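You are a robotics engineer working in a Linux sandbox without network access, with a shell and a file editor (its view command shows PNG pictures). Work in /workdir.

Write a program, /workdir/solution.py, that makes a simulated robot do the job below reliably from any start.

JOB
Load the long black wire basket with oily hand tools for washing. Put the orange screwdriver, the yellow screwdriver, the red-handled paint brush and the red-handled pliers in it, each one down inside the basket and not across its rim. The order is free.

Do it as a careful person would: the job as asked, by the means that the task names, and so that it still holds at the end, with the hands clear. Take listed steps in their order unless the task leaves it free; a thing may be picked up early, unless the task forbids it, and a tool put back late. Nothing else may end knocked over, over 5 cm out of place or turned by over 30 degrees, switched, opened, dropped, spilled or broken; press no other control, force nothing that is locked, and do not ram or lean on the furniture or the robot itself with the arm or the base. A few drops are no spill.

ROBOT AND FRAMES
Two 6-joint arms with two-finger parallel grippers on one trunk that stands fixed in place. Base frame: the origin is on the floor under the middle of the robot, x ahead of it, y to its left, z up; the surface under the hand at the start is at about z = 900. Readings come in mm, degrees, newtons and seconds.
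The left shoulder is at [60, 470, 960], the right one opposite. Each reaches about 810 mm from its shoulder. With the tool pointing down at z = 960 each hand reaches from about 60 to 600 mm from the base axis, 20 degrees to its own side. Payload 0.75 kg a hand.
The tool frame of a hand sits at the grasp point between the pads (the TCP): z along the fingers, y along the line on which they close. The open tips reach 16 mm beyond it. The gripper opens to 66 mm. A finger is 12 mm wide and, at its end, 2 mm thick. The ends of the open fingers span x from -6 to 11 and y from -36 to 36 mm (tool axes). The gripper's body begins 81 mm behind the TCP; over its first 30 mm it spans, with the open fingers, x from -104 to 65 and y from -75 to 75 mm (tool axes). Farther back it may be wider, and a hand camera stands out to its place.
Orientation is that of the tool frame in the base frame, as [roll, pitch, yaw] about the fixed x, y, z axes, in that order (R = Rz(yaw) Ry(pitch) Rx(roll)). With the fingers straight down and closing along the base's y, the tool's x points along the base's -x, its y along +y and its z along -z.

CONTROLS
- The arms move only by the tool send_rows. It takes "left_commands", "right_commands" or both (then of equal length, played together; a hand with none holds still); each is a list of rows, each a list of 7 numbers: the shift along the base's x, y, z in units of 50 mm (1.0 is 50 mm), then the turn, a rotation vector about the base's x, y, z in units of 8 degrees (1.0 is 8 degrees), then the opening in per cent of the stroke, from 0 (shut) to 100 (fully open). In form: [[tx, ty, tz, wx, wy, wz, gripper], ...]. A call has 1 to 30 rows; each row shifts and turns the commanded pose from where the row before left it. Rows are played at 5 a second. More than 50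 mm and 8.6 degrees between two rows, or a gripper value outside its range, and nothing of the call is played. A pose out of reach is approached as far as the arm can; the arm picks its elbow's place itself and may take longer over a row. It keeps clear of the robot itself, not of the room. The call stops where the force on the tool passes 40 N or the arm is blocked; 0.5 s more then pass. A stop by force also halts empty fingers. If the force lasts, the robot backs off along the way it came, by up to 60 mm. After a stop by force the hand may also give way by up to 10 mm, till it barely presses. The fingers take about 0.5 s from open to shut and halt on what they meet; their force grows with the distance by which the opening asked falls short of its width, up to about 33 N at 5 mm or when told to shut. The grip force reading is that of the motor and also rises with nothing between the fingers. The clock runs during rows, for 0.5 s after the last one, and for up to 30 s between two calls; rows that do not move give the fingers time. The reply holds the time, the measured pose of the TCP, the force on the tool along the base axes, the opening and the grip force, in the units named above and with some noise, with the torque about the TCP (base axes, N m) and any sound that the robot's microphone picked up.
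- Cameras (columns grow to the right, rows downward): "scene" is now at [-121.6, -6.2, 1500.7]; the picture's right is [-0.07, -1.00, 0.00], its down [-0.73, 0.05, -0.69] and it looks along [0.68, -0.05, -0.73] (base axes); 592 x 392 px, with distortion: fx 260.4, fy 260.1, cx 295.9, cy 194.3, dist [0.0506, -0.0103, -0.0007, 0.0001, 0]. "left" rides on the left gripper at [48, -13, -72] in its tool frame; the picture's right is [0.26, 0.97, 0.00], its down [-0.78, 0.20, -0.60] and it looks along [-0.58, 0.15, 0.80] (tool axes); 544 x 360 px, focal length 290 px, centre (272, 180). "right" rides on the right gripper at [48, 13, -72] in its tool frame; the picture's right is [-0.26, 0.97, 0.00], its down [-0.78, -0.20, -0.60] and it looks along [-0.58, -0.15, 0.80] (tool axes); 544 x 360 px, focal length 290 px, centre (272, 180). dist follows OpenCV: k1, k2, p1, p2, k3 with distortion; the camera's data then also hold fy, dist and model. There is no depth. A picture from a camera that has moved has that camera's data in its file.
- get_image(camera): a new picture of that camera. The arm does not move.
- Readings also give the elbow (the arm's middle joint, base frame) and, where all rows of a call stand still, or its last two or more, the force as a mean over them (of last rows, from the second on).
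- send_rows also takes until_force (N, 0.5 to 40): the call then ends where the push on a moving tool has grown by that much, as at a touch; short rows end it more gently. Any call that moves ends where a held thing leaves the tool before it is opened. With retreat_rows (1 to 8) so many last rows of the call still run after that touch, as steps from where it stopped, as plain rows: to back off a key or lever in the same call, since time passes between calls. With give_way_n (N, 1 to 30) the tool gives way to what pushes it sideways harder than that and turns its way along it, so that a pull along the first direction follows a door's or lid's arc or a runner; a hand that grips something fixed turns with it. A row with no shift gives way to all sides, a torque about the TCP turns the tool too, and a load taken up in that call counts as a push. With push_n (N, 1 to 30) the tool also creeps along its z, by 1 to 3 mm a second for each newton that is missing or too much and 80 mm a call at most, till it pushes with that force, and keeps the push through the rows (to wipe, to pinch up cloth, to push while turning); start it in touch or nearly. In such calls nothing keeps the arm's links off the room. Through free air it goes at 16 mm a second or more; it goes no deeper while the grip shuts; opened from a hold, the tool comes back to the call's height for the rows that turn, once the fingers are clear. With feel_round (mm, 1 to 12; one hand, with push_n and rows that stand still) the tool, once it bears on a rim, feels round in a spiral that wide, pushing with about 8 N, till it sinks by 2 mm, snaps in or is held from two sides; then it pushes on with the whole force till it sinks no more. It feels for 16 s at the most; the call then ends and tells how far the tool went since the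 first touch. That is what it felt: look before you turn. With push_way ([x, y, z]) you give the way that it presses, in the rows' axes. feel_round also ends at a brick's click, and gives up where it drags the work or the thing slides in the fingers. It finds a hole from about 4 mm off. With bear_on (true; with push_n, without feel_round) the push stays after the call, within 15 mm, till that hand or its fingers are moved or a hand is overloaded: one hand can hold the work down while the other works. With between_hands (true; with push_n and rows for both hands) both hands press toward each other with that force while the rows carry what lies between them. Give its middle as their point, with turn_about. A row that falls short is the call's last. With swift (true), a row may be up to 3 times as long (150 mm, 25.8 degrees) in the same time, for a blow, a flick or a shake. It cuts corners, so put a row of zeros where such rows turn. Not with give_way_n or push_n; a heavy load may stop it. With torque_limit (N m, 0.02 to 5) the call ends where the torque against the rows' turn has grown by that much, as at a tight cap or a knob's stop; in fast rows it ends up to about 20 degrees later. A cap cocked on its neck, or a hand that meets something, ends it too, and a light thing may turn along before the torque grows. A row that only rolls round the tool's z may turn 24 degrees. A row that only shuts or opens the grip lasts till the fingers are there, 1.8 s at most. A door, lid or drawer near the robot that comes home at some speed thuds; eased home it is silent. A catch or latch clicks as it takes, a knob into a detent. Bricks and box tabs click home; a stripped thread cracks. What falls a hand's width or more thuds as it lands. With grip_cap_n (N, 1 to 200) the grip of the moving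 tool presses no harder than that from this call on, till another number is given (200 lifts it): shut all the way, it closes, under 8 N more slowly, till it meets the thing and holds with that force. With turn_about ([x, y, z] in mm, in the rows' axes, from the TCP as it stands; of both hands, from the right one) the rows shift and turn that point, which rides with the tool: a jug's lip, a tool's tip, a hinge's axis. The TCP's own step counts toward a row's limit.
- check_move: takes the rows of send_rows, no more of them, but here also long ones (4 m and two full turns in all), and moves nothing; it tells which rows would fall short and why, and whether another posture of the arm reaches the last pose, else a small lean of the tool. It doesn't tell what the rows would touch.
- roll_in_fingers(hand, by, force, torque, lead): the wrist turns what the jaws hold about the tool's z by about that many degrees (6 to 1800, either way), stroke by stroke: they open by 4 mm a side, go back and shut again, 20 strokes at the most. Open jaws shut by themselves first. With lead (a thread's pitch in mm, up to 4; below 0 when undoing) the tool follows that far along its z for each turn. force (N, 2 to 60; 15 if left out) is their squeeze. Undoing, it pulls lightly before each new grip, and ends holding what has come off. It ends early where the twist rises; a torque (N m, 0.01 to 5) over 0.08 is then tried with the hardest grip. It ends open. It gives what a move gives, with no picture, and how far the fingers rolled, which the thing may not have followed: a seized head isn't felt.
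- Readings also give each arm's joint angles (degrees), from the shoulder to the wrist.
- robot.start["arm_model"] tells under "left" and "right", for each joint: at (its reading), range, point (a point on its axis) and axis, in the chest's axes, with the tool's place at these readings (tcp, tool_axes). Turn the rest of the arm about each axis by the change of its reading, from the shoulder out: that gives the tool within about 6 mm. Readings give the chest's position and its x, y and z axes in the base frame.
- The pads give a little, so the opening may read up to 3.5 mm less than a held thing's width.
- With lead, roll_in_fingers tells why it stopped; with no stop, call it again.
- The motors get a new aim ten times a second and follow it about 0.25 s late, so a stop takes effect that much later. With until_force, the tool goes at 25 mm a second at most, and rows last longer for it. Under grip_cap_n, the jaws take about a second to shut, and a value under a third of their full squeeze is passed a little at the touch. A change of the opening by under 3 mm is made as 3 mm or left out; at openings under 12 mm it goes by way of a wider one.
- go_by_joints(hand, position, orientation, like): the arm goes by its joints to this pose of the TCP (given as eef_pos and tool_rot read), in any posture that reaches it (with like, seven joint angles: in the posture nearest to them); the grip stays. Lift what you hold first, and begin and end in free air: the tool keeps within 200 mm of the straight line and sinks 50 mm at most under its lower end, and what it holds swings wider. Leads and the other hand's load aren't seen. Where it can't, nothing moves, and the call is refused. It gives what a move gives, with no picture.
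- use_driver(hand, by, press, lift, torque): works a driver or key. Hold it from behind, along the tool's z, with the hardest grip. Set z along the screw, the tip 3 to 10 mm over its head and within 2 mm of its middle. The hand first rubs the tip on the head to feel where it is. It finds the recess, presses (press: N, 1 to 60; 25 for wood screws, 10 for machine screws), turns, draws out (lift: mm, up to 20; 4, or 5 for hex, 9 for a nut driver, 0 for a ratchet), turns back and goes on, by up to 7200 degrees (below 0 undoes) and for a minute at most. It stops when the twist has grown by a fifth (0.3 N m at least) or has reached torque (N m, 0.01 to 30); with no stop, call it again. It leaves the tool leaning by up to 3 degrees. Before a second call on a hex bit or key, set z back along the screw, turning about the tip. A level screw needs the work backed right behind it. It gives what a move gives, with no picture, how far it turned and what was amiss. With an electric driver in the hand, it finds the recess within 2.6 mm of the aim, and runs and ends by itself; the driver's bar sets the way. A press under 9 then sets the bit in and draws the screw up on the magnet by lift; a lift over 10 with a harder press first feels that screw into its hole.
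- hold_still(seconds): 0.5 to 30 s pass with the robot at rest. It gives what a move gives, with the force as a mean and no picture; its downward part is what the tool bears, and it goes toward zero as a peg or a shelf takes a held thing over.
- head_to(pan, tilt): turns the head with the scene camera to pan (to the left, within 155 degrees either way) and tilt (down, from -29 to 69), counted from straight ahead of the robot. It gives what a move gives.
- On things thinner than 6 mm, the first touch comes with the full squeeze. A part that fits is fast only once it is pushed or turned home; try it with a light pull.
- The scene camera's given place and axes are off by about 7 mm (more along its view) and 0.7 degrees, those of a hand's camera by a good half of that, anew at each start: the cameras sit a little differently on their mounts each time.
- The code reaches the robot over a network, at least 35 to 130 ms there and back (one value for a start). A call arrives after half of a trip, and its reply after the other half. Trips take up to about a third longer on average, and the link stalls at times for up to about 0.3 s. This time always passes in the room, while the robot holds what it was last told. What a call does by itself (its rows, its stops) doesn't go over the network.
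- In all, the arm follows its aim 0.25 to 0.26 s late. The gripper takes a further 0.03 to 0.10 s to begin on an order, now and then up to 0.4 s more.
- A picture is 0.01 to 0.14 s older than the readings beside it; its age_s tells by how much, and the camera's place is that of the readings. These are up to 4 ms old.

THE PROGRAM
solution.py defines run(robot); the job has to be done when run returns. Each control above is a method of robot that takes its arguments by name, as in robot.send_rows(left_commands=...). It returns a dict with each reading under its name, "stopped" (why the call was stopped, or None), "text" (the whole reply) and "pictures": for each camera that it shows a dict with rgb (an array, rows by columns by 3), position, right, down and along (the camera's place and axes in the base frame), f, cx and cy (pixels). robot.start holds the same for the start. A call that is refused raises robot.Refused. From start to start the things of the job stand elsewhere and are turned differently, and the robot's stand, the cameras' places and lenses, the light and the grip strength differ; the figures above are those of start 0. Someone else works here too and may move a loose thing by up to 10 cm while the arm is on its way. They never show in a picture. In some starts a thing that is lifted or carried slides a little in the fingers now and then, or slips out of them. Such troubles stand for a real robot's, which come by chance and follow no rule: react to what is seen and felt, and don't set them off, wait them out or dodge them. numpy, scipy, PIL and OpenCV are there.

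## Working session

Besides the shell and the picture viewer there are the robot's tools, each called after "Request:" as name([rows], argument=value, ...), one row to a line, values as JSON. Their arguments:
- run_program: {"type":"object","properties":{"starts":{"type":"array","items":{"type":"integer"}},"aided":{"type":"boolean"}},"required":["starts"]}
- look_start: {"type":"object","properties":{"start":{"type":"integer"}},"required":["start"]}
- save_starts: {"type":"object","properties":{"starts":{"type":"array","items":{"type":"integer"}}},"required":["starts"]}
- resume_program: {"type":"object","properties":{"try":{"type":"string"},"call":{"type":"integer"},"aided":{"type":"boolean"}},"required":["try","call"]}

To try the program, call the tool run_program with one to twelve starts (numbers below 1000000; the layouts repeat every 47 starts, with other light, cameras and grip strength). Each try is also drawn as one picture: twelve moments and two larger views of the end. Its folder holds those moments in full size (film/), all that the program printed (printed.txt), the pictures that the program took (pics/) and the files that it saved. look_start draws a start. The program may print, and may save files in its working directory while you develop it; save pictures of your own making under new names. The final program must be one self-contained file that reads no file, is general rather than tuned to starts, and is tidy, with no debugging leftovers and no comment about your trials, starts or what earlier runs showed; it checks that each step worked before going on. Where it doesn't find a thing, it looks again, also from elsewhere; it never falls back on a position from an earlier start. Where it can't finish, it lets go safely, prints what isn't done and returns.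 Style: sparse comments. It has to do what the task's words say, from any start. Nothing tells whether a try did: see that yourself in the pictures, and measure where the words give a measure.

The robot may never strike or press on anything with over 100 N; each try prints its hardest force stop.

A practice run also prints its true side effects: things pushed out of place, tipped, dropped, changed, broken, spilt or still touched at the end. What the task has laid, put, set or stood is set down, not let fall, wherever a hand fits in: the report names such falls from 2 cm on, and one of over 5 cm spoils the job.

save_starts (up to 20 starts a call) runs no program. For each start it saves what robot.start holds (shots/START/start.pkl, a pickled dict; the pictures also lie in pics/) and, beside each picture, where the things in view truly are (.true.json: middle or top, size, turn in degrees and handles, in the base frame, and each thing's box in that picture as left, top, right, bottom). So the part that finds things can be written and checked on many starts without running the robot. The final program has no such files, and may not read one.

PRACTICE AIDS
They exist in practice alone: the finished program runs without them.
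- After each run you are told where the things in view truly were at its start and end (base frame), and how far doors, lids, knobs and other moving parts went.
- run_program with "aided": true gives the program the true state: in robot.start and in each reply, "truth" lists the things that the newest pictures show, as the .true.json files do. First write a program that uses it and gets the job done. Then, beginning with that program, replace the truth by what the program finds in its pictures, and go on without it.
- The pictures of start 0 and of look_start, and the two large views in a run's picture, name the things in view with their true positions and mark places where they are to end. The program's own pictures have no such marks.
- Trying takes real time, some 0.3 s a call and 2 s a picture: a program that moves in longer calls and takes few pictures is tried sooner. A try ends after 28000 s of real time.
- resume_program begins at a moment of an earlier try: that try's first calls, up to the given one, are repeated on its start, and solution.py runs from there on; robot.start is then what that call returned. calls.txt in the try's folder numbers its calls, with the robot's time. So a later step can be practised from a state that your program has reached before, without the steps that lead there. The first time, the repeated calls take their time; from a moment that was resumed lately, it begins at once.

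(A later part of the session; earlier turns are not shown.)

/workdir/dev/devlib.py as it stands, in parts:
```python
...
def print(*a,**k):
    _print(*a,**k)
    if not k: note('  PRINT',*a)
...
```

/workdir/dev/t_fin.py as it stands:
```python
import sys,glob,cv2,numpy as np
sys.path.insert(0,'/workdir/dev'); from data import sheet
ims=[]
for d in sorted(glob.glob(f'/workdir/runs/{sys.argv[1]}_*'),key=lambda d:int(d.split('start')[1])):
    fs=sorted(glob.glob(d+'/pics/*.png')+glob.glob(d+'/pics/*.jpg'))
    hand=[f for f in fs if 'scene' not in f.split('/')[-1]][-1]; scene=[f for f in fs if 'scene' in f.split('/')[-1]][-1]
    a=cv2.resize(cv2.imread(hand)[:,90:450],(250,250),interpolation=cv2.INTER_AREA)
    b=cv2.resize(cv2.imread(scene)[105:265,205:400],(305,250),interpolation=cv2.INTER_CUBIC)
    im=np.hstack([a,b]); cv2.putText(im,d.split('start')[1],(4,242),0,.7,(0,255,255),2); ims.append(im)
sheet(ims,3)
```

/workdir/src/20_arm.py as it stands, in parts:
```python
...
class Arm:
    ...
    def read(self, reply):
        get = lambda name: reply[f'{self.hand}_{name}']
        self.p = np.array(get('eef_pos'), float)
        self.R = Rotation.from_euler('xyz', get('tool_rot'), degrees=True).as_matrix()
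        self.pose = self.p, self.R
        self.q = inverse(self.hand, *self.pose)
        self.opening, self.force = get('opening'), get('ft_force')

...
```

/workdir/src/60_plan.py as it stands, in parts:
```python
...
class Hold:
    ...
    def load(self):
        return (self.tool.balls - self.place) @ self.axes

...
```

View /workdir/pics/z.png

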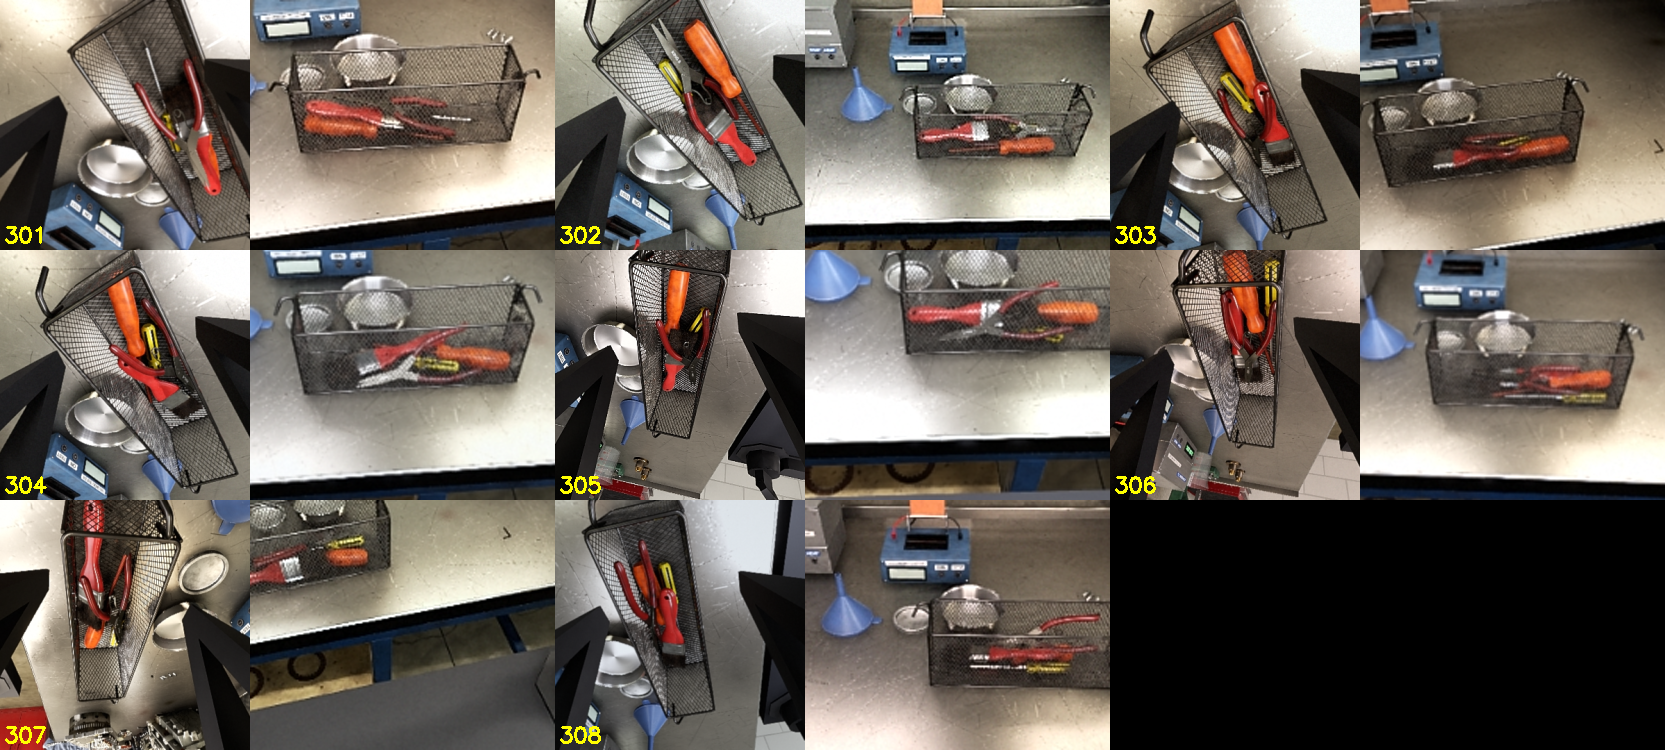

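Request:
run_program(starts=[36,37,38,39,40,41,42,43,44,45,46], aided=false)

```text
start 36: the program ran to its end; ended at 397 s after 290 calls; force stops 0; side effects: none; picture: runs/058_start36/film.png
truly, at the start (base frame, mm): orange screwdriver middle [341.0, 18.0, 920.0], turned -98.0 degrees; mesh basket top [440.0, -12.0, 905.0], turned 89.0 degrees; yellow screwdriver middle [359.0, -333.0, 913.0], turned -151.0 degrees; paint brush middle [350.0, 255.0, 908.0], turned -3.0 degrees; ring pliers middle [739.0, -392.0, 906.0], turned 88.0 degrees; hex key middle [404.0, -434.0, 902.0], turned -175.0 degrees; shift solenoid middle [472.0, -660.0, 1011.0], turned -158.0 degrees; shift solenoid middle [486.0, -692.0, 1011.0], turned -158.0 degrees; shift solenoid middle [496.0, -720.0, 1011.0], turned -158.0 degrees; shift solenoid middle [506.0, -751.0, 1011.0], turned -158.0 degrees; valve body middle [454.0, -775.0, 1010.0], turned -158.0 degrees; clutch drum middle [421.0, -759.0, 940.0], turned -90.0 degrees; shift solenoid middle [518.0, -782.0, 1011.0], turned -158.0 degrees; funnel middle [580.0, 240.0, 962.0], turned -90.0 degrees
truly, at the end (base frame, mm): orange screwdriver middle [470.0, 20.0, 917.0], turned 79.0 degrees; mesh basket top [441.0, -12.0, 905.0], turned 90.0 degrees; yellow screwdriver middle [439.0, 36.0, 917.0], turned 83.0 degrees; paint brush middle [446.0, 44.0, 932.0], turned 104.0 degrees; ring pliers middle [428.0, -47.0, 937.0], turned 145.0 degrees; shift solenoid middle [472.0, -660.0, 1011.0], turned -158.0 degrees; shift solenoid middle [486.0, -692.0, 1011.0], turned -158.0 degrees; valve body middle [454.0, -775.0, 1010.0], turned -158.0 degrees; clutch drum middle [421.0, -759.0, 940.0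], turned -90.0 degrees; shift solenoid middle [496.0, -720.0, 1011.0], turned -158.0 degrees; hex key middle [404.0, -434.0, 902.0], turned -175.0 degrees; shift solenoid middle [506.0, -751.0, 1011.0], turned -158.0 degrees; shift solenoid middle [518.0, -782.0, 1011.0], turned -158.0 degrees; shift solenoid middle [536.0, -838.0, 1011.0], turned -158.0 degrees
truly, parts that move: test key slides from 0 (shut) to 2 (open) mm: -0 at the start, -0 to -0 on the way, -0 at the end; pliers handle turns from 0 (shut) to 24 (open) degrees: -0 at the start, -0 to 10.1 on the way, 3.6 at the end; tester on key slides from 0 (shut) to 2 (open) mm: -0 at the start, -0 to -0 on the way, -0 at the end; pump hub bush slides from 0 (shut) to 15 (open) mm: 0 at the start, 0 to 0 on the way, 0 at the end
All four tools are in the basket.

start 37: the program ran to its end; ended at 439 s after 289 calls; force stops 0; side effects: none; picture: runs/058_start37/film.png
truly, at the start (base frame, mm): orange screwdriver middle [312.0, -224.0, 920.0], turned 107.0 degrees; yellow screwdriver middle [333.0, -512.0, 913.0], turned 81.0 degrees; paint brush middle [292.0, 119.0, 908.0], turned 100.0 degrees; ring pliers middle [637.0, -529.0, 906.0], turned -27.0 degrees; mesh basket middle [445.0, -130.0, 972.0], turned -90.0 degrees; hex key middle [404.0, -484.0, 902.0], turned -175.0 degrees; pump hub bush middle [600.0, 690.0, 945.0], slid to 0.0 (shut 0.0, open 15.0); pump hub middle [600.0, 690.0, 920.0], turned -90.0 degrees; funnel middle [580.0, 190.0, 962.0], turned -90.0 degrees
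truly, at the end (base frame, mm): orange screwdriver middle [412.0, -158.0, 924.0], turned -92.0 degrees; mesh basket top [445.0, -130.0, 905.0], turned -90.0 degrees; yellow screwdriver middle [429.0, -148.0, 917.0], turned 86.0 degrees; paint brush middle [451.0, -143.0, 923.0], turned 89.0 degrees; ring pliers middle [451.0, -195.0, 932.0], turned 29.0 degrees; shift solenoid middle [472.0, -710.0, 1011.0], turned -158.0 degrees; hex key middle [404.0, -484.0, 902.0], turned -175.0 degrees; shift solenoid middle [486.0, -742.0, 1011.0], turned -158.0 degrees; shift solenoid middle [496.0, -770.0, 1011.0], turned -158.0 degrees; valve body middle [454.0, -825.0, 1010.0], turned -158.0 degrees; clutch drum middle [421.0, -809.0, 940.0], turned -90.0 degrees; shift solenoid middle [506.0, -801.0, 1011.0], turned -158.0 degrees; shift solenoid middle [518.0, -832.0, 1011.0], turned -158.0 degrees
truly, parts that move: pump hub bush slides from 0 (shut) to 15 (open) mm: 0 at the start, 0 to 0 on the way, 0 at the end; tester on key slides from 0 (shut) to 2 (open) mm: -0 at the start, -0 to -0 on the way, -0 at the end; pliers handle turns from 0 (shut) to 24 (open) degrees: -0 at the start, -0 to 2 on the way, 2 at the end; test key slides from 0 (shut) to 2 (open) mm: -0 at the start, -0 to -0 on the way, -0 at the end
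All four tools are in the basket.

start 38: the program ran to its end; ended at 423 s after 298 calls; force stops 0; side effects: none; picture: runs/058_start38/film.png
truly, at the start (base frame, mm): orange screwdriver middle [315.0, -117.0, 920.0], turned -74.0 degrees; mesh basket top [445.0, -80.0, 905.0], turned -90.0 degrees; yellow screwdriver middle [371.0, -386.0, 913.0], turned -14.0 degrees; paint brush middle [377.0, 232.0, 908.0], turned -32.0 degrees; ring pliers middle [622.0, -509.0, 906.0], turned 178.0 degrees; hex key middle [404.0, -434.0, 902.0], turned -175.0 degrees; shift solenoid middle [472.0, -660.0, 1011.0], turned -158.0 degrees; shift solenoid middle [486.0, -692.0, 1011.0], turned -158.0 degrees; shift solenoid middle [496.0, -720.0, 1011.0], turned -158.0 degrees; pliers handle middle [575.0, -494.0, 906.0], turned to -0.0 degrees (shut 0.0, open 24.0); shift solenoid middle [506.0, -751.0, 1011.0], turned -158.0 degrees; valve body middle [454.0, -775.0, 1010.0], turned -158.0 degrees; clutch drum middle [421.0, -759.0, 940.0], turned -90.0 degrees; shift solenoid middle [518.0, -782.0, 1011.0], turned -158.0 degrees; funnel middle [580.0, 240.0, 962.0], turned -90.0 degrees
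truly, at the end (base frame, mm): orange screwdriver middle [466.0, -40.0, 918.0], turned -87.0 degrees; mesh basket top [445.0, -80.0, 905.0], turned -90.0 degrees; yellow screwdriver middle [442.0, -73.0, 915.0], turned 89.0 degrees; paint brush middle [467.0, -11.0, 945.0], turned -94.0 degrees; ring pliers middle [472.0, -130.0, 940.0], turned -36.0 degrees; shift solenoid middle [472.0, -660.0, 1011.0], turned -158.0 degrees; shift solenoid middle [486.0, -692.0, 1011.0], turned -158.0 degrees; valve body middle [454.0, -775.0, 1010.0], turned -158.0 degrees; shift solenoid middle [496.0, -720.0, 1011.0], turned -158.0 degrees; clutch drum middle [421.0, -759.0, 940.0], turned -90.0 degrees; hex key middle [404.0, -434.0, 902.0], turned -175.0 degrees; shift solenoid middle [506.0, -751.0, 1011.0], turned -158.0 degrees; shift solenoid middle [518.0, -782.0, 1011.0], turned -158.0 degrees
truly, parts that move: pliers handle turns from 0 (shut) to 24 (open) degrees: -0 at the start, -0 to 10.8 on the way, 10.8 at the end; tester on key slides from 0 (shut) to 2 (open) mm: -0 at the start, -0 to -0 on the way, -0 at the end; test key slides from 0 (shut) to 2 (open) mm: -0 at the start, -0 to -0 on the way, -0 at the end; pump hub bush slides from 0 (shut) to 15 (open) mm: 0 at the start, 0 to 0 on the way, 0 at the end; probe arm turns from -9 (shut) to 106 (open) degrees: 106 at the start, 106 to 106 on the way, 106 at the end
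paint brush: it is no longer under the hand
All four tools are in the basket.

start 39: the program ran to its end; ended at 433 s after 292 calls; force stops 0; side effects: none; picture: runs/058_start39/film.png
truly, at the start (base frame, mm): orange screwdriver middle [316.0, 8.0, 920.0], turned -113.0 degrees; yellow screwdriver middle [363.0, -370.0, 913.0], turned 180.0 degrees; paint brush middle [342.0, 302.0, 908.0], turned -152.0 degrees; ring pliers middle [495.0, -560.0, 906.0], turned -83.0 degrees; mesh basket middle [445.0, -130.0, 972.0], turned -90.0 degrees; hex key middle [404.0, -484.0, 902.0], turned -175.0 degrees; pump hub bush middle [600.0, 690.0, 945.0], slid to 0.0 (shut 0.0, open 15.0); pump hub middle [600.0, 690.0, 920.0], turned -90.0 degrees; funnel middle [580.0, 190.0, 962.0], turned -90.0 degrees
truly, at the end (base frame, mm): orange screwdriver middle [473.0, -138.0, 917.0], turned 79.0 degrees; yellow screwdriver middle [437.0, -199.0, 914.0], turned -98.0 degrees; paint brush middle [420.0, -134.0, 922.0], turned 85.0 degrees; ring pliers middle [457.0, -142.0, 933.0], turned -14.0 degrees; shift solenoid middle [472.0, -710.0, 1011.0], turned -158.0 degrees; hex key middle [404.0, -484.0, 902.0], turned -175.0 degrees; shift solenoid middle [486.0, -742.0, 1011.0], turned -158.0 degrees; shift solenoid middle [496.0, -770.0, 1011.0], turned -158.0 degrees; valve body middle [454.0, -825.0, 1010.0], turned -158.0 degrees; clutch drum middle [421.0, -809.0, 940.0], turned -90.0 degrees; shift solenoid middle [506.0, -801.0, 1011.0], turned -158.0 degrees; shift solenoid middle [518.0, -832.0, 1011.0], turned -158.0 degrees
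truly, parts that move: pump hub bush slides from 0 (shut) to 15 (open) mm: 0 at the start, 0 to 0 on the way, 0 at the end; pliers handle turns from 0 (shut) to 24 (open) degrees: -0 at the start, -0 to 16.4 on the way, 16.4 at the end; bath heat key slides from 0 (shut) to 2 (open) mm: -0 at the start, -0 to -0 on the way, -0 at the end; bath start key slides from 0 (shut) to 2 (open) mm: -0 at the start, -0 to -0 on the way, -0 at the end; tester on key slides from 0 (shut) to 2 (open) mm: -0 at the start, -0 to -0 on the way, -0 at the end; test key slides from 0 (shut) to 2 (open) mm: -0 at the start, -0 to -0 on the way, -0 at the end
All four tools are in the basket.

start 40: the program ran to its end; ended at 405 s after 295 calls; force stops 0; side effects: none; picture: runs/058_start40/film.png
truly, at the start (base frame, mm): orange screwdriver middle [301.0, 22.0, 920.0], turned 111.0 degrees; mesh basket top [432.0, 0.0, 905.0], turned -92.0 degrees; yellow screwdriver middle [270.0, -336.0, 913.0], turned -77.0 degrees; paint brush middle [355.0, 328.0, 908.0], turned 146.0 degrees; ring pliers middle [428.0, -467.0, 906.0], turned -67.0 degrees; shift solenoid middle [472.0, -610.0, 1011.0], turned -158.0 degrees; hex key middle [404.0, -384.0, 902.0], turned -175.0 degrees; pliers handle middle [434.0, -516.0, 906.0], turned to -0.0 degrees (shut 0.0, open 24.0); shift solenoid middle [486.0, -642.0, 1011.0], turned -158.0 degrees; shift solenoid middle [496.0, -670.0, 1011.0], turned -158.0 degrees; valve body middle [454.0, -725.0, 1010.0], turned -158.0 degrees; shift solenoid middle [506.0, -701.0, 1011.0], turned -158.0 degrees; clutch drum middle [421.0, -709.0, 940.0], turned -90.0 degrees; shift solenoid middle [518.0, -732.0, 1011.0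], turned -158.0 degrees; funnel middle [580.0, 290.0, 962.0], turned -90.0 degrees
truly, at the end (base frame, mm): orange screwdriver middle [464.0, 47.0, 926.0], turned 87.0 degrees; mesh basket top [433.0, 0.0, 905.0], turned -92.0 degrees; yellow screwdriver middle [430.0, -73.0, 911.0], turned 82.0 degrees; paint brush middle [427.0, 48.0, 912.0], turned 83.0 degrees; ring pliers middle [421.0, -71.0, 932.0], turned 141.0 degrees; shift solenoid middle [472.0, -610.0, 1011.0], turned -158.0 degrees; shift solenoid middle [486.0, -642.0, 1011.0], turned -158.0 degrees; valve body middle [454.0, -725.0, 1010.0], turned -158.0 degrees; clutch drum middle [421.0, -709.0, 940.0], turned -90.0 degrees; shift solenoid middle [496.0, -670.0, 1011.0], turned -158.0 degrees; shift solenoid middle [506.0, -701.0, 1011.0], turned -158.0 degrees; shift solenoid middle [518.0, -732.0, 1011.0], turned -158.0 degrees; shift solenoid middle [536.0, -788.0, 1011.0], turned -158.0 degrees
truly, parts that move: pliers handle turns from 0 (shut) to 24 (open) degrees: -0 at the start, -0 to 9.7 on the way, 0.5 at the end; test key slides from 0 (shut) to 2 (open) mm: -0 at the start, -0 to -0 on the way, -0 at the end; tester on key slides from 0 (shut) to 2 (open) mm: -0 at the start, -0 to -0 on the way, -0 at the end
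All four tools are in the basket.

start 41: the program ran to its end; ended at 761 s after 443 calls; force stops 0; side effects: none; picture: runs/058_start41/film.png
truly, at the start (base frame, mm): orange screwdriver middle [336.0, -16.0, 920.0], turned -84.0 degrees; yellow screwdriver middle [365.0, -421.0, 913.0], turned -54.0 degrees; paint brush middle [430.0, 318.0, 908.0], turned -87.0 degrees; ring pliers middle [700.0, -598.0, 906.0], turned 15.0 degrees; hex key middle [454.0, -434.0, 902.0], turned -175.0 degrees; mesh basket middle [495.0, -80.0, 972.0], turned -90.0 degrees
truly, at the end (base frame, mm): orange screwdriver middle [535.0, -35.0, 919.0], turned 84.0 degrees; yellow screwdriver middle [489.0, -104.0, 915.0], turned 76.0 degrees; paint brush middle [495.0, -11.0, 915.0], turned -101.0 degrees; ring pliers middle [505.0, -82.0, 939.0], turned 165.0 degrees; shift solenoid middle [522.0, -660.0, 1011.0], turned -158.0 degrees; shift solenoid middle [536.0, -692.0, 1011.0], turned -158.0 degrees; clutch drum middle [471.0, -759.0, 940.0], turned -90.0 degrees; valve body middle [504.0, -775.0, 1010.0], turned -158.0 degrees; shift solenoid middle [546.0, -720.0, 1011.0], turned -158.0 degrees; shift solenoid middle [556.0, -751.0, 1011.0], turned -158.0 degrees; shift solenoid middle [568.0, -782.0, 1011.0], turned -158.0 degrees
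truly, parts that move: tester on key slides from 0 (shut) to 2 (open) mm: -0 at the start, -0 to -0 on the way, -0 at the end; bath heat key slides from 0 (shut) to 2 (open) mm: -0 at the start, -0 to -0 on the way, -0 at the end; test key slides from 0 (shut) to 2 (open) mm: -0 at the start, -0 to -0 on the way, -0 at the end; pliers handle turns from 0 (shut) to 24 (open) degrees: -0 at the start, -0 to 10.8 on the way, 3.2 at the end; pump hub bush slides from 0 (shut) to 15 (open) mm: 0 at the start, 0 to 0 on the way, 0 at the end; probe arm turns from -9 (shut) to 106 (open) degrees: 106 at the start, 106 to 106 on the way, 106 at the end
yellow screwdriver: it is no longer under the hand
paint brush: it is out of reach
paint brush: it is out of reach
paint brush: it is out of reach
paint brush: it is out of reach
paint brush: it is out of reach
paint brush: it is out of reach
pliers: it was not seen from above
All four tools are in the basket.

start 42: the program ran to its end; ended at 407 s after 279 calls; force stops 0; side effects: none; picture: runs/058_start42/film.png
truly, at the start (base frame, mm): orange screwdriver middle [273.0, -28.0, 920.0], turned 89.0 degrees; mesh basket top [420.0, -72.0, 905.0], turned -87.0 degrees; yellow screwdriver middle [351.0, -341.0, 913.0], turned -11.0 degrees; paint brush middle [396.0, 282.0, 908.0], turned 10.0 degrees; ring pliers middle [581.0, -552.0, 906.0], turned -94.0 degrees; mesh basket middle [420.0, -72.0, 972.0], turned -87.0 degrees; hex key middle [404.0, -434.0, 902.0], turned -175.0 degrees; funnel middle [580.0, 240.0, 962.0], turned -90.0 degrees
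truly, at the end (base frame, mm): orange screwdriver middle [448.0, -117.0, 919.0], turned 82.0 degrees; mesh basket top [420.0, -72.0, 905.0], turned -87.0 degrees; yellow screwdriver middle [432.0, -40.0, 917.0], turned 76.0 degrees; paint brush middle [434.0, -45.0, 928.0], turned 103.0 degrees; ring pliers middle [404.0, -89.0, 940.0], turned -177.0 degrees; shift solenoid middle [472.0, -660.0, 1011.0], turned -158.0 degrees; shift solenoid middle [486.0, -692.0, 1011.0], turned -158.0 degrees; valve body middle [454.0, -775.0, 1010.0], turned -158.0 degrees; clutch drum middle [421.0, -759.0, 940.0], turned -90.0 degrees; shift solenoid middle [496.0, -720.0, 1011.0], turned -158.0 degrees; hex key middle [404.0, -434.0, 902.0], turned -175.0 degrees; shift solenoid middle [506.0, -751.0, 1011.0], turned -158.0 degrees; shift solenoid middle [518.0, -782.0, 1011.0], turned -158.0 degrees
truly, parts that move: test key slides from 0 (shut) to 2 (open) mm: -0 at the start, -0 to -0 on the way, -0 at the end; pliers handle turns from 0 (shut) to 24 (open) degrees: -0 at the start, -0 to 10.1 on the way, 10.1 at the end; tester on key slides from 0 (shut) to 2 (open) mm: -0 at the start, -0 to -0 on the way, -0 at the end; bath start key slides from 0 (shut) to 2 (open) mm: -0 at the start, -0 to -0 on the way, -0 at the end; bath heat key slides from 0 (shut) to 2 (open) mm: -0 at the start, -0 to -0 on the way, -0 at the end; pump hub bush slides from 0 (shut) to 15 (open) mm: 0 at the start, 0 to 0 on the way, 0 at the end
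All four tools are in the basket.

start 43: the program ran to its end; ended at 521 s after 354 calls; force stops 0; side effects: none; picture: runs/058_start43/film.png
truly, at the start (base frame, mm): orange screwdriver middle [302.0, -111.0, 920.0], turned -114.0 degrees; mesh basket top [445.0, -130.0, 905.0], turned -90.0 degrees; yellow screwdriver middle [284.0, -386.0, 913.0], turned -88.0 degrees; paint brush middle [375.0, 274.0, 908.0], turned -27.0 degrees; ring pliers middle [733.0, -572.0, 906.0], turned 88.0 degrees; mesh basket middle [445.0, -130.0, 972.0], turned -90.0 degrees; hex key middle [404.0, -484.0, 902.0], turned -175.0 degrees; pump hub bush middle [600.0, 690.0, 945.0], slid to 0.0 (shut 0.0, open 15.0); pump hub middle [600.0, 690.0, 920.0], turned -90.0 degrees
truly, at the end (base frame, mm): orange screwdriver middle [474.0, -91.0, 919.0], turned 90.0 degrees; mesh basket top [446.0, -130.0, 905.0], turned -90.0 degrees; yellow screwdriver middle [451.0, -129.0, 917.0], turned 83.0 degrees; paint brush middle [437.0, -61.0, 932.0], turned -101.0 degrees; ring pliers middle [451.0, -139.0, 936.0], turned -18.0 degrees; shift solenoid middle [472.0, -710.0, 1011.0], turned -158.0 degrees; shift solenoid middle [486.0, -742.0, 1011.0], turned -158.0 degrees; hex key middle [404.0, -484.0, 902.0], turned -175.0 degrees; shift solenoid middle [496.0, -770.0, 1011.0], turned -158.0 degrees; valve body middle [454.0, -825.0, 1010.0], turned -158.0 degrees; clutch drum middle [421.0, -809.0, 940.0], turned -90.0 degrees; shift solenoid middle [506.0, -801.0, 1011.0], turned -158.0 degrees; shift solenoid middle [518.0, -832.0, 1011.0], turned -158.0 degrees
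truly, parts that move: pump hub bush slides from 0 (shut) to 15 (open) mm: 0 at the start, 0 to 0 on the way, 0 at the end; bath start key slides from 0 (shut) to 2 (open) mm: -0 at the start, -0 to -0 on the way, -0 at the end; bath heat key slides from 0 (shut) to 2 (open) mm: -0 at the start, -0 to -0 on the way, -0 at the end; tester on key slides from 0 (shut) to 2 (open) mm: -0 at the start, -0 to -0 on the way, -0 at the end; pliers handle turns from 0 (shut) to 24 (open) degrees: -0 at the start, -0 to 9.8 on the way, 9.8 at the end; test key slides from 0 (shut) to 2 (open) mm: -0 at the start, -0 to -0 on the way, -0 at the end
pliers: it is no longer under the hand
pliers: it is no longer under the hand
All four tools are in the basket.

start 44: the program ran to its end; ended at 447 s after 325 calls; force stops 0; side effects: none; picture: runs/058_start44/film.png
truly, at the start (base frame, mm): orange screwdriver middle [327.0, -57.0, 920.0], turned 76.0 degrees; mesh basket top [445.0, -80.0, 905.0], turned -90.0 degrees; yellow screwdriver middle [297.0, -413.0, 913.0], turned 88.0 degrees; paint brush middle [354.0, 268.0, 908.0], turned 64.0 degrees; ring pliers middle [765.0, -444.0, 906.0], turned 85.0 degrees; mesh basket middle [445.0, -80.0, 972.0], turned -90.0 degrees; hex key middle [404.0, -434.0, 902.0], turned -175.0 degrees; funnel middle [580.0, 240.0, 962.0], turned -90.0 degrees
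truly, at the end (base frame, mm): orange screwdriver middle [435.0, -86.0, 921.0], turned 96.0 degrees; mesh basket top [445.0, -80.0, 905.0], turned -90.0 degrees; yellow screwdriver middle [410.0, -73.0, 917.0], turned 93.0 degrees; paint brush middle [463.0, -47.0, 912.0], turned 99.0 degrees; ring pliers middle [468.0, -89.0, 933.0], turned 175.0 degrees; shift solenoid middle [472.0, -660.0, 1011.0], turned -158.0 degrees; shift solenoid middle [486.0, -692.0, 1011.0], turned -158.0 degrees; valve body middle [454.0, -775.0, 1010.0], turned -158.0 degrees; shift solenoid middle [496.0, -720.0, 1011.0], turned -158.0 degrees; clutch drum middle [421.0, -759.0, 940.0], turned -90.0 degrees; hex key middle [404.0, -434.0, 902.0], turned -175.0 degrees; shift solenoid middle [506.0, -751.0, 1011.0], turned -158.0 degrees; shift solenoid middle [518.0, -782.0, 1011.0], turned -158.0 degrees; shift solenoid middle [536.0, -839.0, 1011.0], turned -158.0 degrees
truly, parts that move: test key slides from 0 (shut) to 2 (open) mm: -0 at the start, -0 to -0 on the way, -0 at the end; tester on key slides from 0 (shut) to 2 (open) mm: -0 at the start, -0 to -0 on the way, -0 at the end; pliers handle turns from 0 (shut) to 24 (open) degrees: -0 at the start, -0 to 10.3 on the way, 6.2 at the end; pump hub bush slides from 0 (shut) to 15 (open) mm: 0 at the start, 0 to 0 on the way, 0 at the end
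All four tools are in the basket.

start 45: the program ran to its end; ended at 415 s after 289 calls; force stops 0; side effects: none; picture: runs/058_start45/film.png
truly, at the start (base frame, mm): orange screwdriver middle [308.0, 25.0, 920.0], turned -88.0 degrees; yellow screwdriver middle [288.0, -383.0, 913.0], turned 131.0 degrees; paint brush middle [375.0, 251.0, 908.0], turned -27.0 degrees; ring pliers middle [551.0, -460.0, 906.0], turned 88.0 degrees; hex key middle [404.0, -434.0, 902.0], turned -175.0 degrees; shift solenoid middle [472.0, -660.0, 1011.0], turned -158.0 degrees; shift solenoid middle [486.0, -692.0, 1011.0], turned -158.0 degrees; shift solenoid middle [496.0, -720.0, 1011.0], turned -158.0 degrees; pliers handle middle [566.0, -413.0, 906.0], turned to -0.0 degrees (shut 0.0, open 24.0); valve body middle [454.0, -775.0, 1010.0], turned -158.0 degrees; clutch drum middle [421.0, -759.0, 940.0], turned -90.0 degrees; shift solenoid middle [518.0, -782.0, 1011.0], turned -158.0 degrees; funnel middle [580.0, 240.0, 962.0], turned -90.0 degrees
truly, at the end (base frame, mm): orange screwdriver middle [472.0, -65.0, 921.0], turned 91.0 degrees; yellow screwdriver middle [451.0, -76.0, 917.0], turned 85.0 degrees; paint brush middle [423.0, -67.0, 912.0], turned 85.0 degrees; ring pliers middle [478.0, -42.0, 947.0], turned 88.0 degrees; shift solenoid middle [472.0, -660.0, 1011.0], turned -158.0 degrees; shift solenoid middle [486.0, -692.0, 1011.0], turned -158.0 degrees; valve body middle [454.0, -775.0, 1010.0], turned -158.0 degrees; clutch drum middle [421.0, -759.0, 940.0], turned -90.0 degrees; shift solenoid middle [496.0, -720.0, 1011.0], turned -158.0 degrees; shift solenoid middle [506.0, -751.0, 1011.0], turned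 -158.0 degrees; shift solenoid middle [518.0, -782.0, 1011.0], turned -158.0 degrees
truly, parts that move: pliers handle turns from 0 (shut) to 24 (open) degrees: -0 at the start, -0 to 5.2 on the way, 5.2 at the end; test key slides from 0 (shut) to 2 (open) mm: -0 at the start, -0 to -0 on the way, -0 at the end; tester on key slides from 0 (shut) to 2 (open) mm: -0 at the start, -0 to -0 on the way, -0 at the end
All four tools are in the basket.

start 46: the program ran to its end; ended at 799 s after 583 calls; force stops 1, the hardest at 40 N; side effects: none; picture: runs/058_start46/film.png
truly, at the start (base frame, mm): orange screwdriver middle [272.0, -55.0, 920.0], turned -103.0 degrees; mesh basket top [445.0, -80.0, 905.0], turned -90.0 degrees; yellow screwdriver middle [415.0, -330.0, 913.0], turned 178.0 degrees; paint brush middle [322.0, 274.0, 908.0], turned 104.0 degrees; ring pliers middle [755.0, -455.0, 906.0], turned 91.0 degrees; hex key middle [404.0, -434.0, 902.0], turned -175.0 degrees; shift solenoid middle [472.0, -660.0, 1011.0], turned -158.0 degrees; shift solenoid middle [486.0, -692.0, 1011.0], turned -158.0 degrees; shift solenoid middle [496.0, -720.0, 1011.0], turned -158.0 degrees; shift solenoid middle [506.0, -751.0, 1011.0], turned -158.0 degrees; valve body middle [454.0, -775.0, 1010.0], turned -158.0 degrees; clutch drum middle [421.0, -759.0, 940.0], turned -90.0 degrees; shift solenoid middle [518.0, -782.0, 1011.0], turned -158.0 degrees; funnel middle [580.0, 240.0, 962.0], turned -90.0 degrees
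truly, at the end (base frame, mm): orange screwdriver middle [429.0, -30.0, 930.0], turned -87.0 degrees; mesh basket top [445.0, -80.0, 905.0], turned -90.0 degrees; yellow screwdriver middle [429.0, -41.0, 911.0], turned 110.0 degrees; paint brush middle [467.0, -72.0, 928.0], turned 90.0 degrees; ring pliers middle [456.0, -132.0, 945.0], turned 167.0 degrees; shift solenoid middle [472.0, -660.0, 1011.0], turned -158.0 degrees; shift solenoid middle [486.0, -692.0, 1011.0], turned -158.0 degrees; valve body middle [454.0, -775.0, 1010.0], turned -158.0 degrees; shift solenoid middle [496.0, -720.0, 1011.0], turned -158.0 degrees; clutch drum middle [421.0, -759.0, 940.0], turned -90.0 degrees; hex key middle [404.0, -434.0, 902.0], turned -175.0 degrees; shift solenoid middle [506.0, -751.0, 1011.0], turned -158.0 degrees; shift solenoid middle [518.0, -782.0, 1011.0], turned -158.0 degrees
truly, parts that move: tester on key slides from 0 (shut) to 2 (open) mm: -0 at the start, -0 to -0 on the way, -0 at the end; pliers handle turns from 0 (shut) to 24 (open) degrees: -0 at the start, -0 to 7.3 on the way, 2.3 at the end; test key slides from 0 (shut) to 2 (open) mm: -0 at the start, -0 to -0 on the way, -0 at the end; probe arm turns from -9 (shut) to 106 (open) degrees: 106 at the start, 106 to 106 on the way, 106 at the end; pump hub bush slides from 0 (shut) to 15 (open) mm: 0 at the start, 0 to 0 on the way, 0 at the end
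yellow screwdriver: stopped in row 10 (right hand): the held thing left the tool; the commanded pose is now the measured one
orange screwdriver: stopped in row 7 (right hand): the held thing left the tool; the commanded pose is now the measured one
paint brush: it is no longer under the hand
pliers: the fingers shut to 0 mm
pliers: stopped in row 9 (right hand): the held thing left the tool; the commanded pose is now the measured one
pliers: the hand has not got to where it was sent
pliers: stopped in row 6 (right hand): the held thing left the tool; the commanded pose is now the measured one
All four tools are in the basket.
```

```bash
cd /workdir && python3 dev/t_fin.py 058 && cat runs/058_start46/printed.txt | tail -20; cat runs/058_start41/printed.txt | tail
```

```text
yellow screwdriver: stopped in row 10 (right hand): the held thing left the tool; the commanded pose is now the measured one
orange screwdriver: stopped in row 7 (right hand): the held thing left the tool; the commanded pose is now the measured one
paint brush: it is no longer under the hand
pliers: the fingers shut to 0 mm
pliers: stopped in row 9 (right hand): the held thing left the tool; the commanded pose is now the measured one
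pliers: the hand has not got to where it was sent
pliers: stopped in row 6 (right hand): the held thing left the tool; the commanded pose is now the measured one
All four tools are in the basket.
yellow screwdriver: it is no longer under the hand
paint brush: it is out of reach
paint brush: it is out of reach
paint brush: it is out of reach
paint brush: it is out of reach
paint brush: it is out of reach
paint brush: it is out of reach
pliers: it was not seen from above
All four tools are in the basket.
```

View /workdir/pics/z.png

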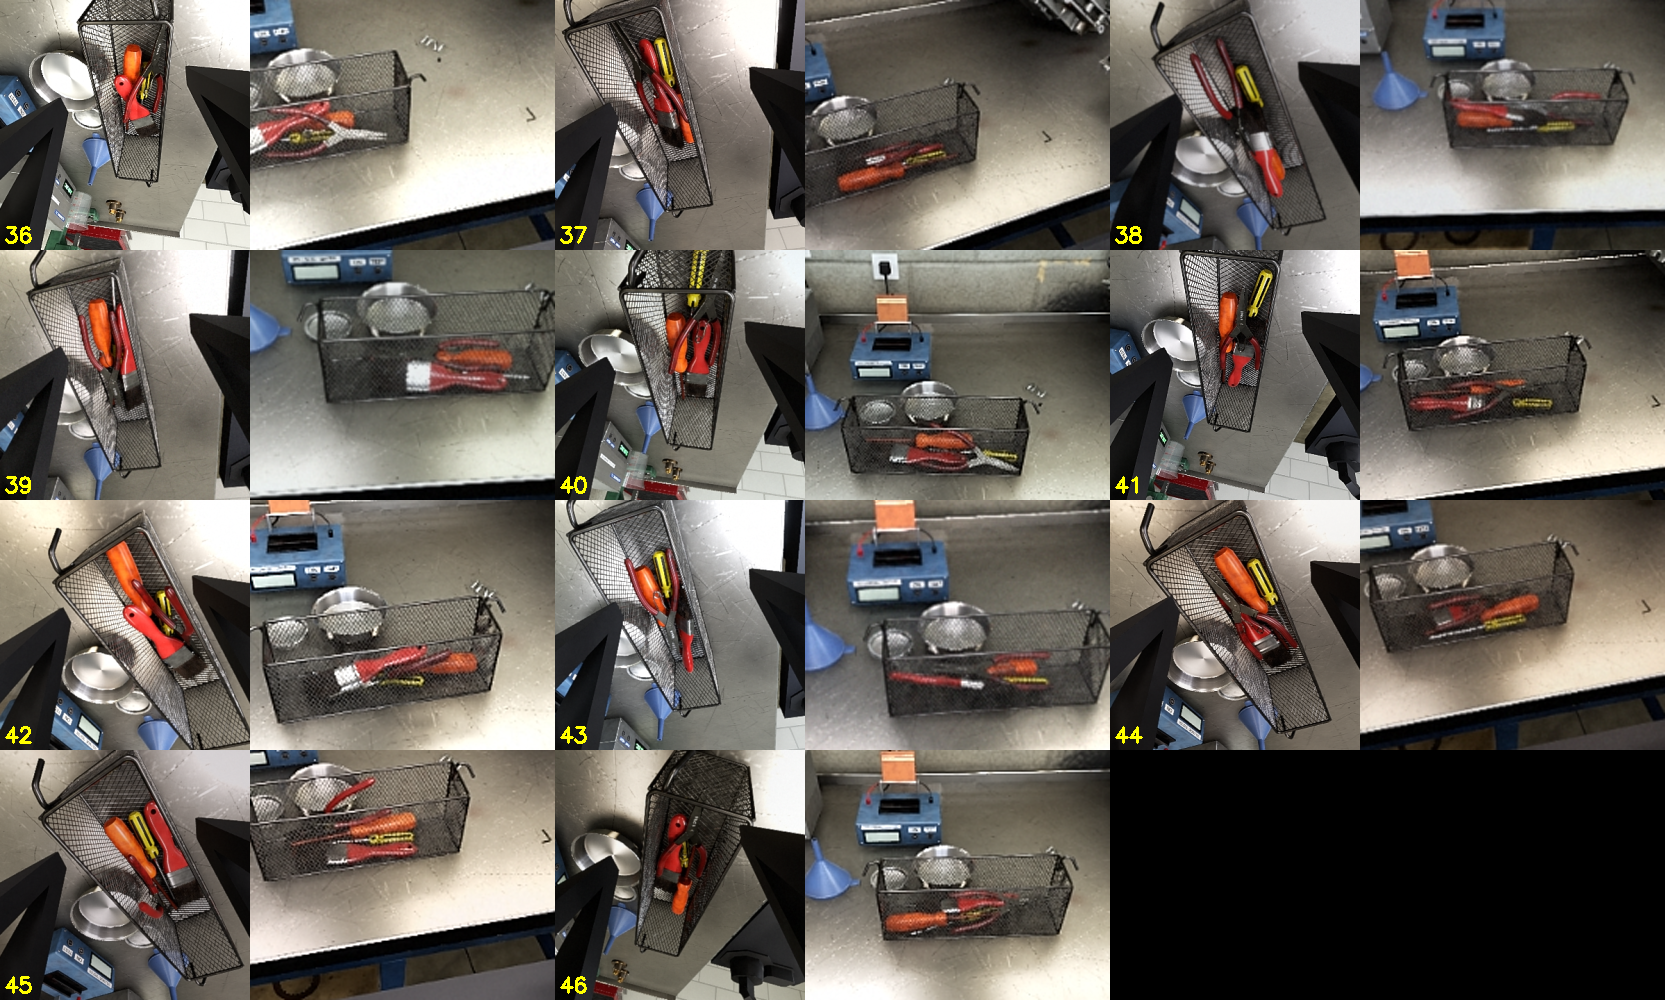

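```bash
cd /workdir && ls runs/058_start45 runs/058_start45/film && ls runs/058_start45/pics | tail -12 && cat dev/t_fin.py
```

```text
runs/058_start45:
calls.txt
film
film.png
pics
printed.txt
solution.py

runs/058_start45/film:
00_0s.png
01_47s.png
02_80s.png
03_112s.png
04_155s.png
05_204s.png
06_244s.png
07_304s.png
08_321s.png
09_366s.png
10_397s.png
11_415s.png
295_scene.json
295_scene.png
307_scene.json
307_scene.png
308_scene.json
308_scene.png
311_right.json
311_right.png
314_right.json
314_right.png
316_scene.json
316_scene.png
import sys,glob,cv2,numpy as np
sys.path.insert(0,'/workdir/dev'); from data import sheet
ims=[]
for d in sorted(glob.glob(f'/workdir/runs/{sys.argv[1]}_*'),key=lambda d:int(d.split('start')[1])):
    fs=sorted(glob.glob(d+'/pics/*.png')+glob.glob(d+'/pics/*.jpg'))
    hand=[f for f in fs if 'scene' not in f.split('/')[-1]][-1]; scene=[f for f in fs if 'scene' in f.split('/')[-1]][-1]
    a=cv2.resize(cv2.imread(hand)[:,90:450],(250,250),interpolation=cv2.INTER_AREA)
    b=cv2.resize(cv2.imread(scene)[105:265,205:400],(305,250),interpolation=cv2.INTER_CUBIC)
    im=np.hstack([a,b]); cv2.putText(im,d.split('start')[1],(4,242),0,.7,(0,255,255),2); ims.append(im)
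sheet(ims,3)
```

View /workdir/runs/058_start45/film.png

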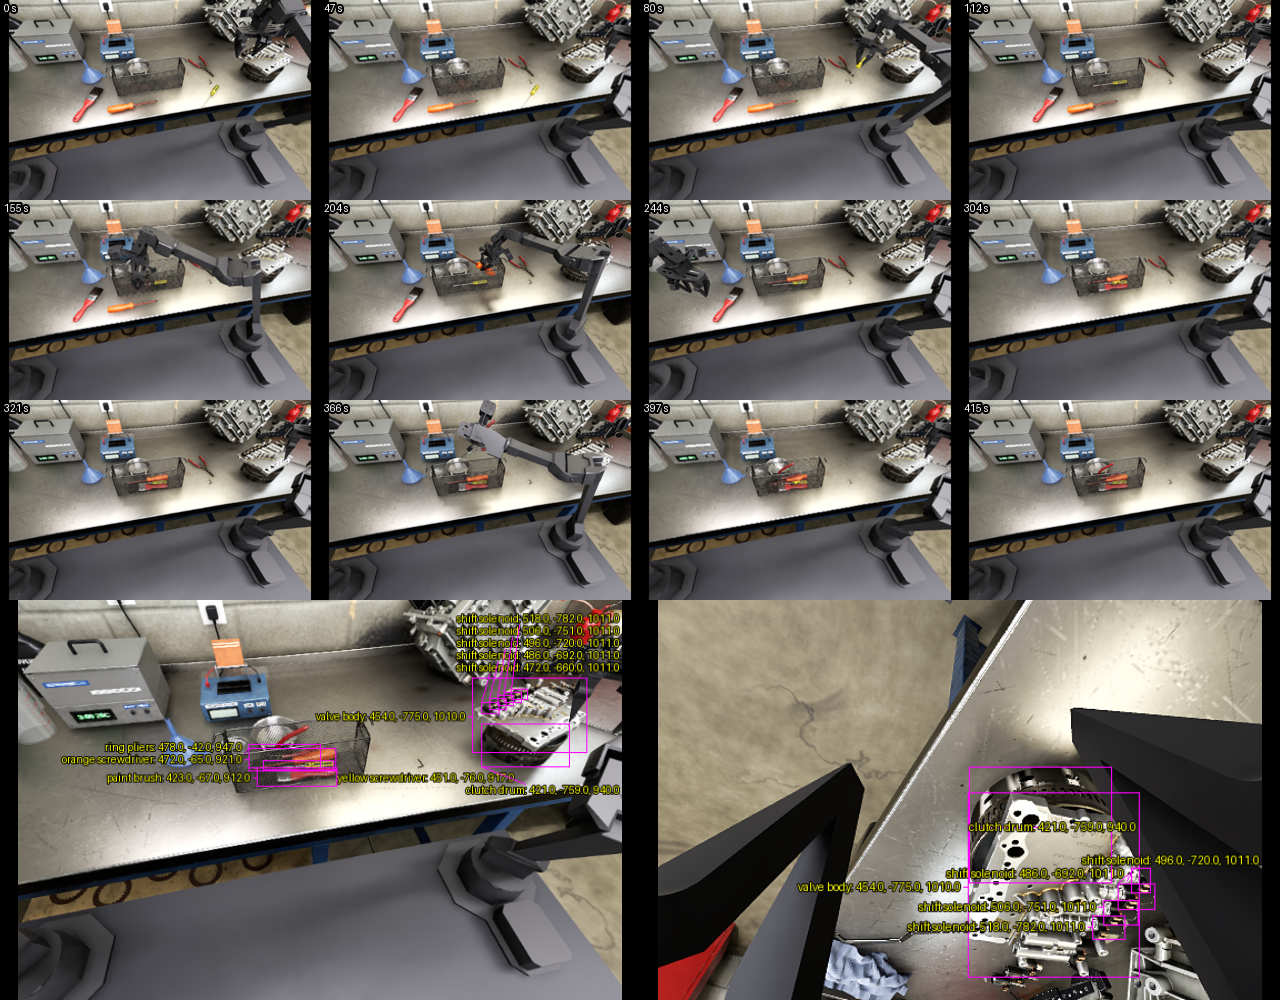

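```bash
cd /workdir && python3 - <<'E'
import cv2,numpy as np,json
d='runs/058_start45/pics/'
a=cv2.imread(d+'316_scene.png'); b=cv2.imread(d+'311_right.png'); c=cv2.imread(d+'314_right.png')
A=cv2.resize(a[100:210,195:370],None,fx=6,fy=6,interpolation=cv2.INTER_CUBIC)
B=cv2.resize(b,None,fx=1.5,fy=1.5,interpolation=cv2.INTER_CUBIC);C=cv2.resize(c,None,fx=1.5,fy=1.5,interpolation=cv2.INTER_CUBIC)
top=np.zeros((A.shape[0],B.shape[1]*2,3),np.uint8); top[:,:A.shape[1]]=A
cv2.imwrite('pics/z.png',np.vstack([top,np.hstack([B,C])]))
for n in ('316_scene','311_right','314_right'): print(open(d+n+'.json').read()[:600])
E
```

```text
{"position": [-127.6, -16.6, 1494.3], "right": [-0.2051, -0.9787, 0.0], "down": [-0.7617, 0.1596, -0.6279], "along": [0.6146, -0.1288, -0.7783], "f": 279.2, "cx": 295.9, "cy": 194.3, "fy": 278.9, "dist": [0.0506, -0.0103, -0.0007, 0.0001, 0], "model": "radial", "age_s": 0.043}
{"position": [390.4, -281.7, 1217.0], "right": [-0.8689, 0.495, -0.0015], "down": [0.3868, 0.6809, 0.6218], "along": [0.3088, 0.5398, -0.7831], "f": 290.3, "cx": 272.0, "cy": 180.0, "age_s": 0.02}
{"position": [390.8, -279.3, 1214.5], "right": [-0.8721, 0.4894, -0.001], "down": [0.39, 0.6963, 0.6026], "along": [0.2955, 0.5252, -0.7981], "f": 290.3, "cx": 272.0, "cy": 180.0, "age_s": 0.032}
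```

View /workdir/pics/z.png

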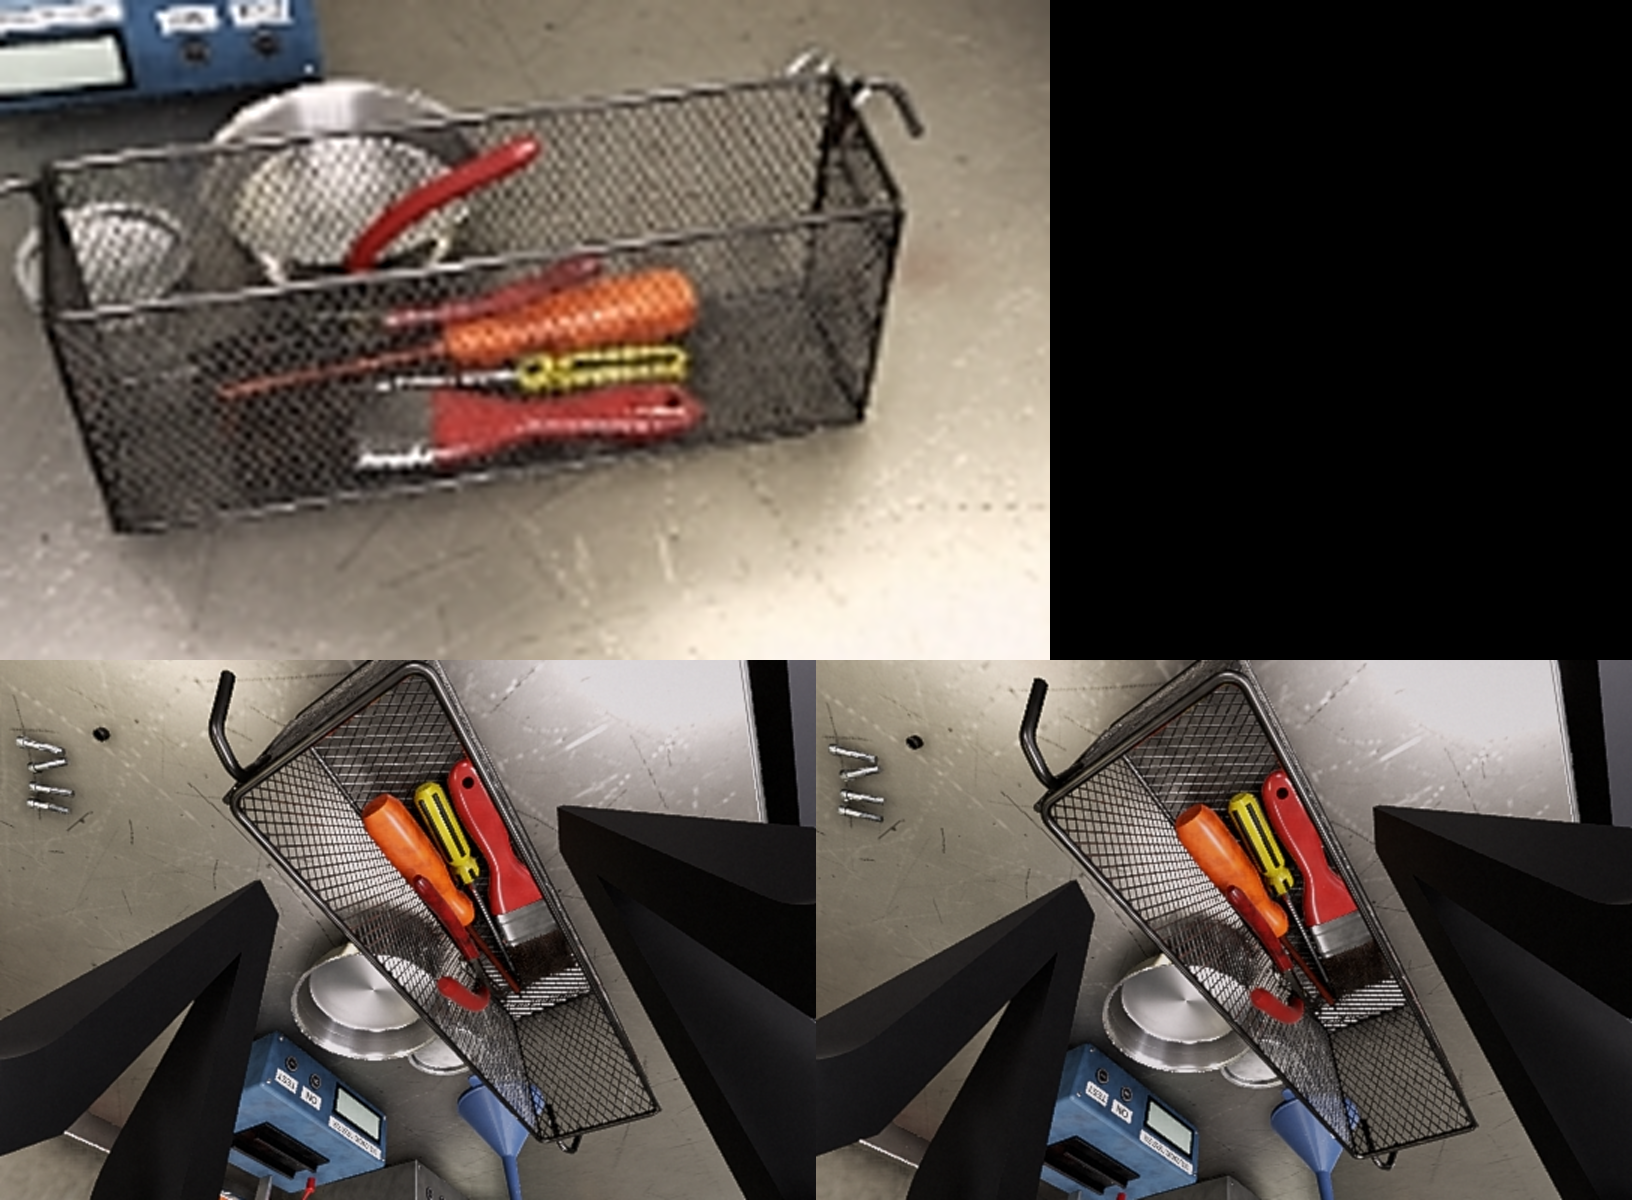

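```bash
cd /workdir && python3 - <<'E'
import cv2,numpy as np,json
d='runs/058_start45/pics/'
def ray(n,u,v):
    c=json.load(open(d+n+'.json'))
    K=np.array([[c['f'],0,c['cx']],[0,c.get('fy',c['f']),c['cy']],[0,0,1]])
    x,y=cv2.undistortPoints(np.array([[[u,v]]],float),K,np.array(c.get('dist',[0]*5),float)).ravel()
    r=np.array(c['right'])*x+np.array(c['down'])*y+np.array(c['along'])
    return np.array(c['position']),r/np.linalg.norm(r)
S=lambda x,y: ray('316_scene',(x+.5)/6-.5+195,(y+.5)/6-.5+100)
H=lambda x,y: ray('311_right',(x+.5)/1.5-.5,(y-660+.5)/1.5-.5)
def tri(a,b):
    t=np.linalg.lstsq(np.c_[a[1],-b[1]],b[0]-a[0],rcond=None)[0]
    p,q=a[0]+t[0]*a[1],b[0]+t[1]*b[1]
    return ((p+q)/2).round(0),round(float(np.linalg.norm(p-q)),1)
print('tip',tri(S(533,145),H(443,985)))
print('far right',tri(S(836,72),H(232,800)))
print('near right',tri(S(903,208),H(422,662)))
print('far left',tri(S(42,165),H(541,1141)))
print('near left',tri(S(44,322),H(658,1110)))
E
```

```text
tip (array([ 466., -110., 1039.]), 7.1)
far right (array([ 493., -255., 1039.]), 5.1)
near right (array([ 399., -258., 1036.]), 6.7)
far left (array([ 479.,   95., 1045.]), 14.1)
near left (array([ 384.,   95., 1044.]), 13.7)
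```

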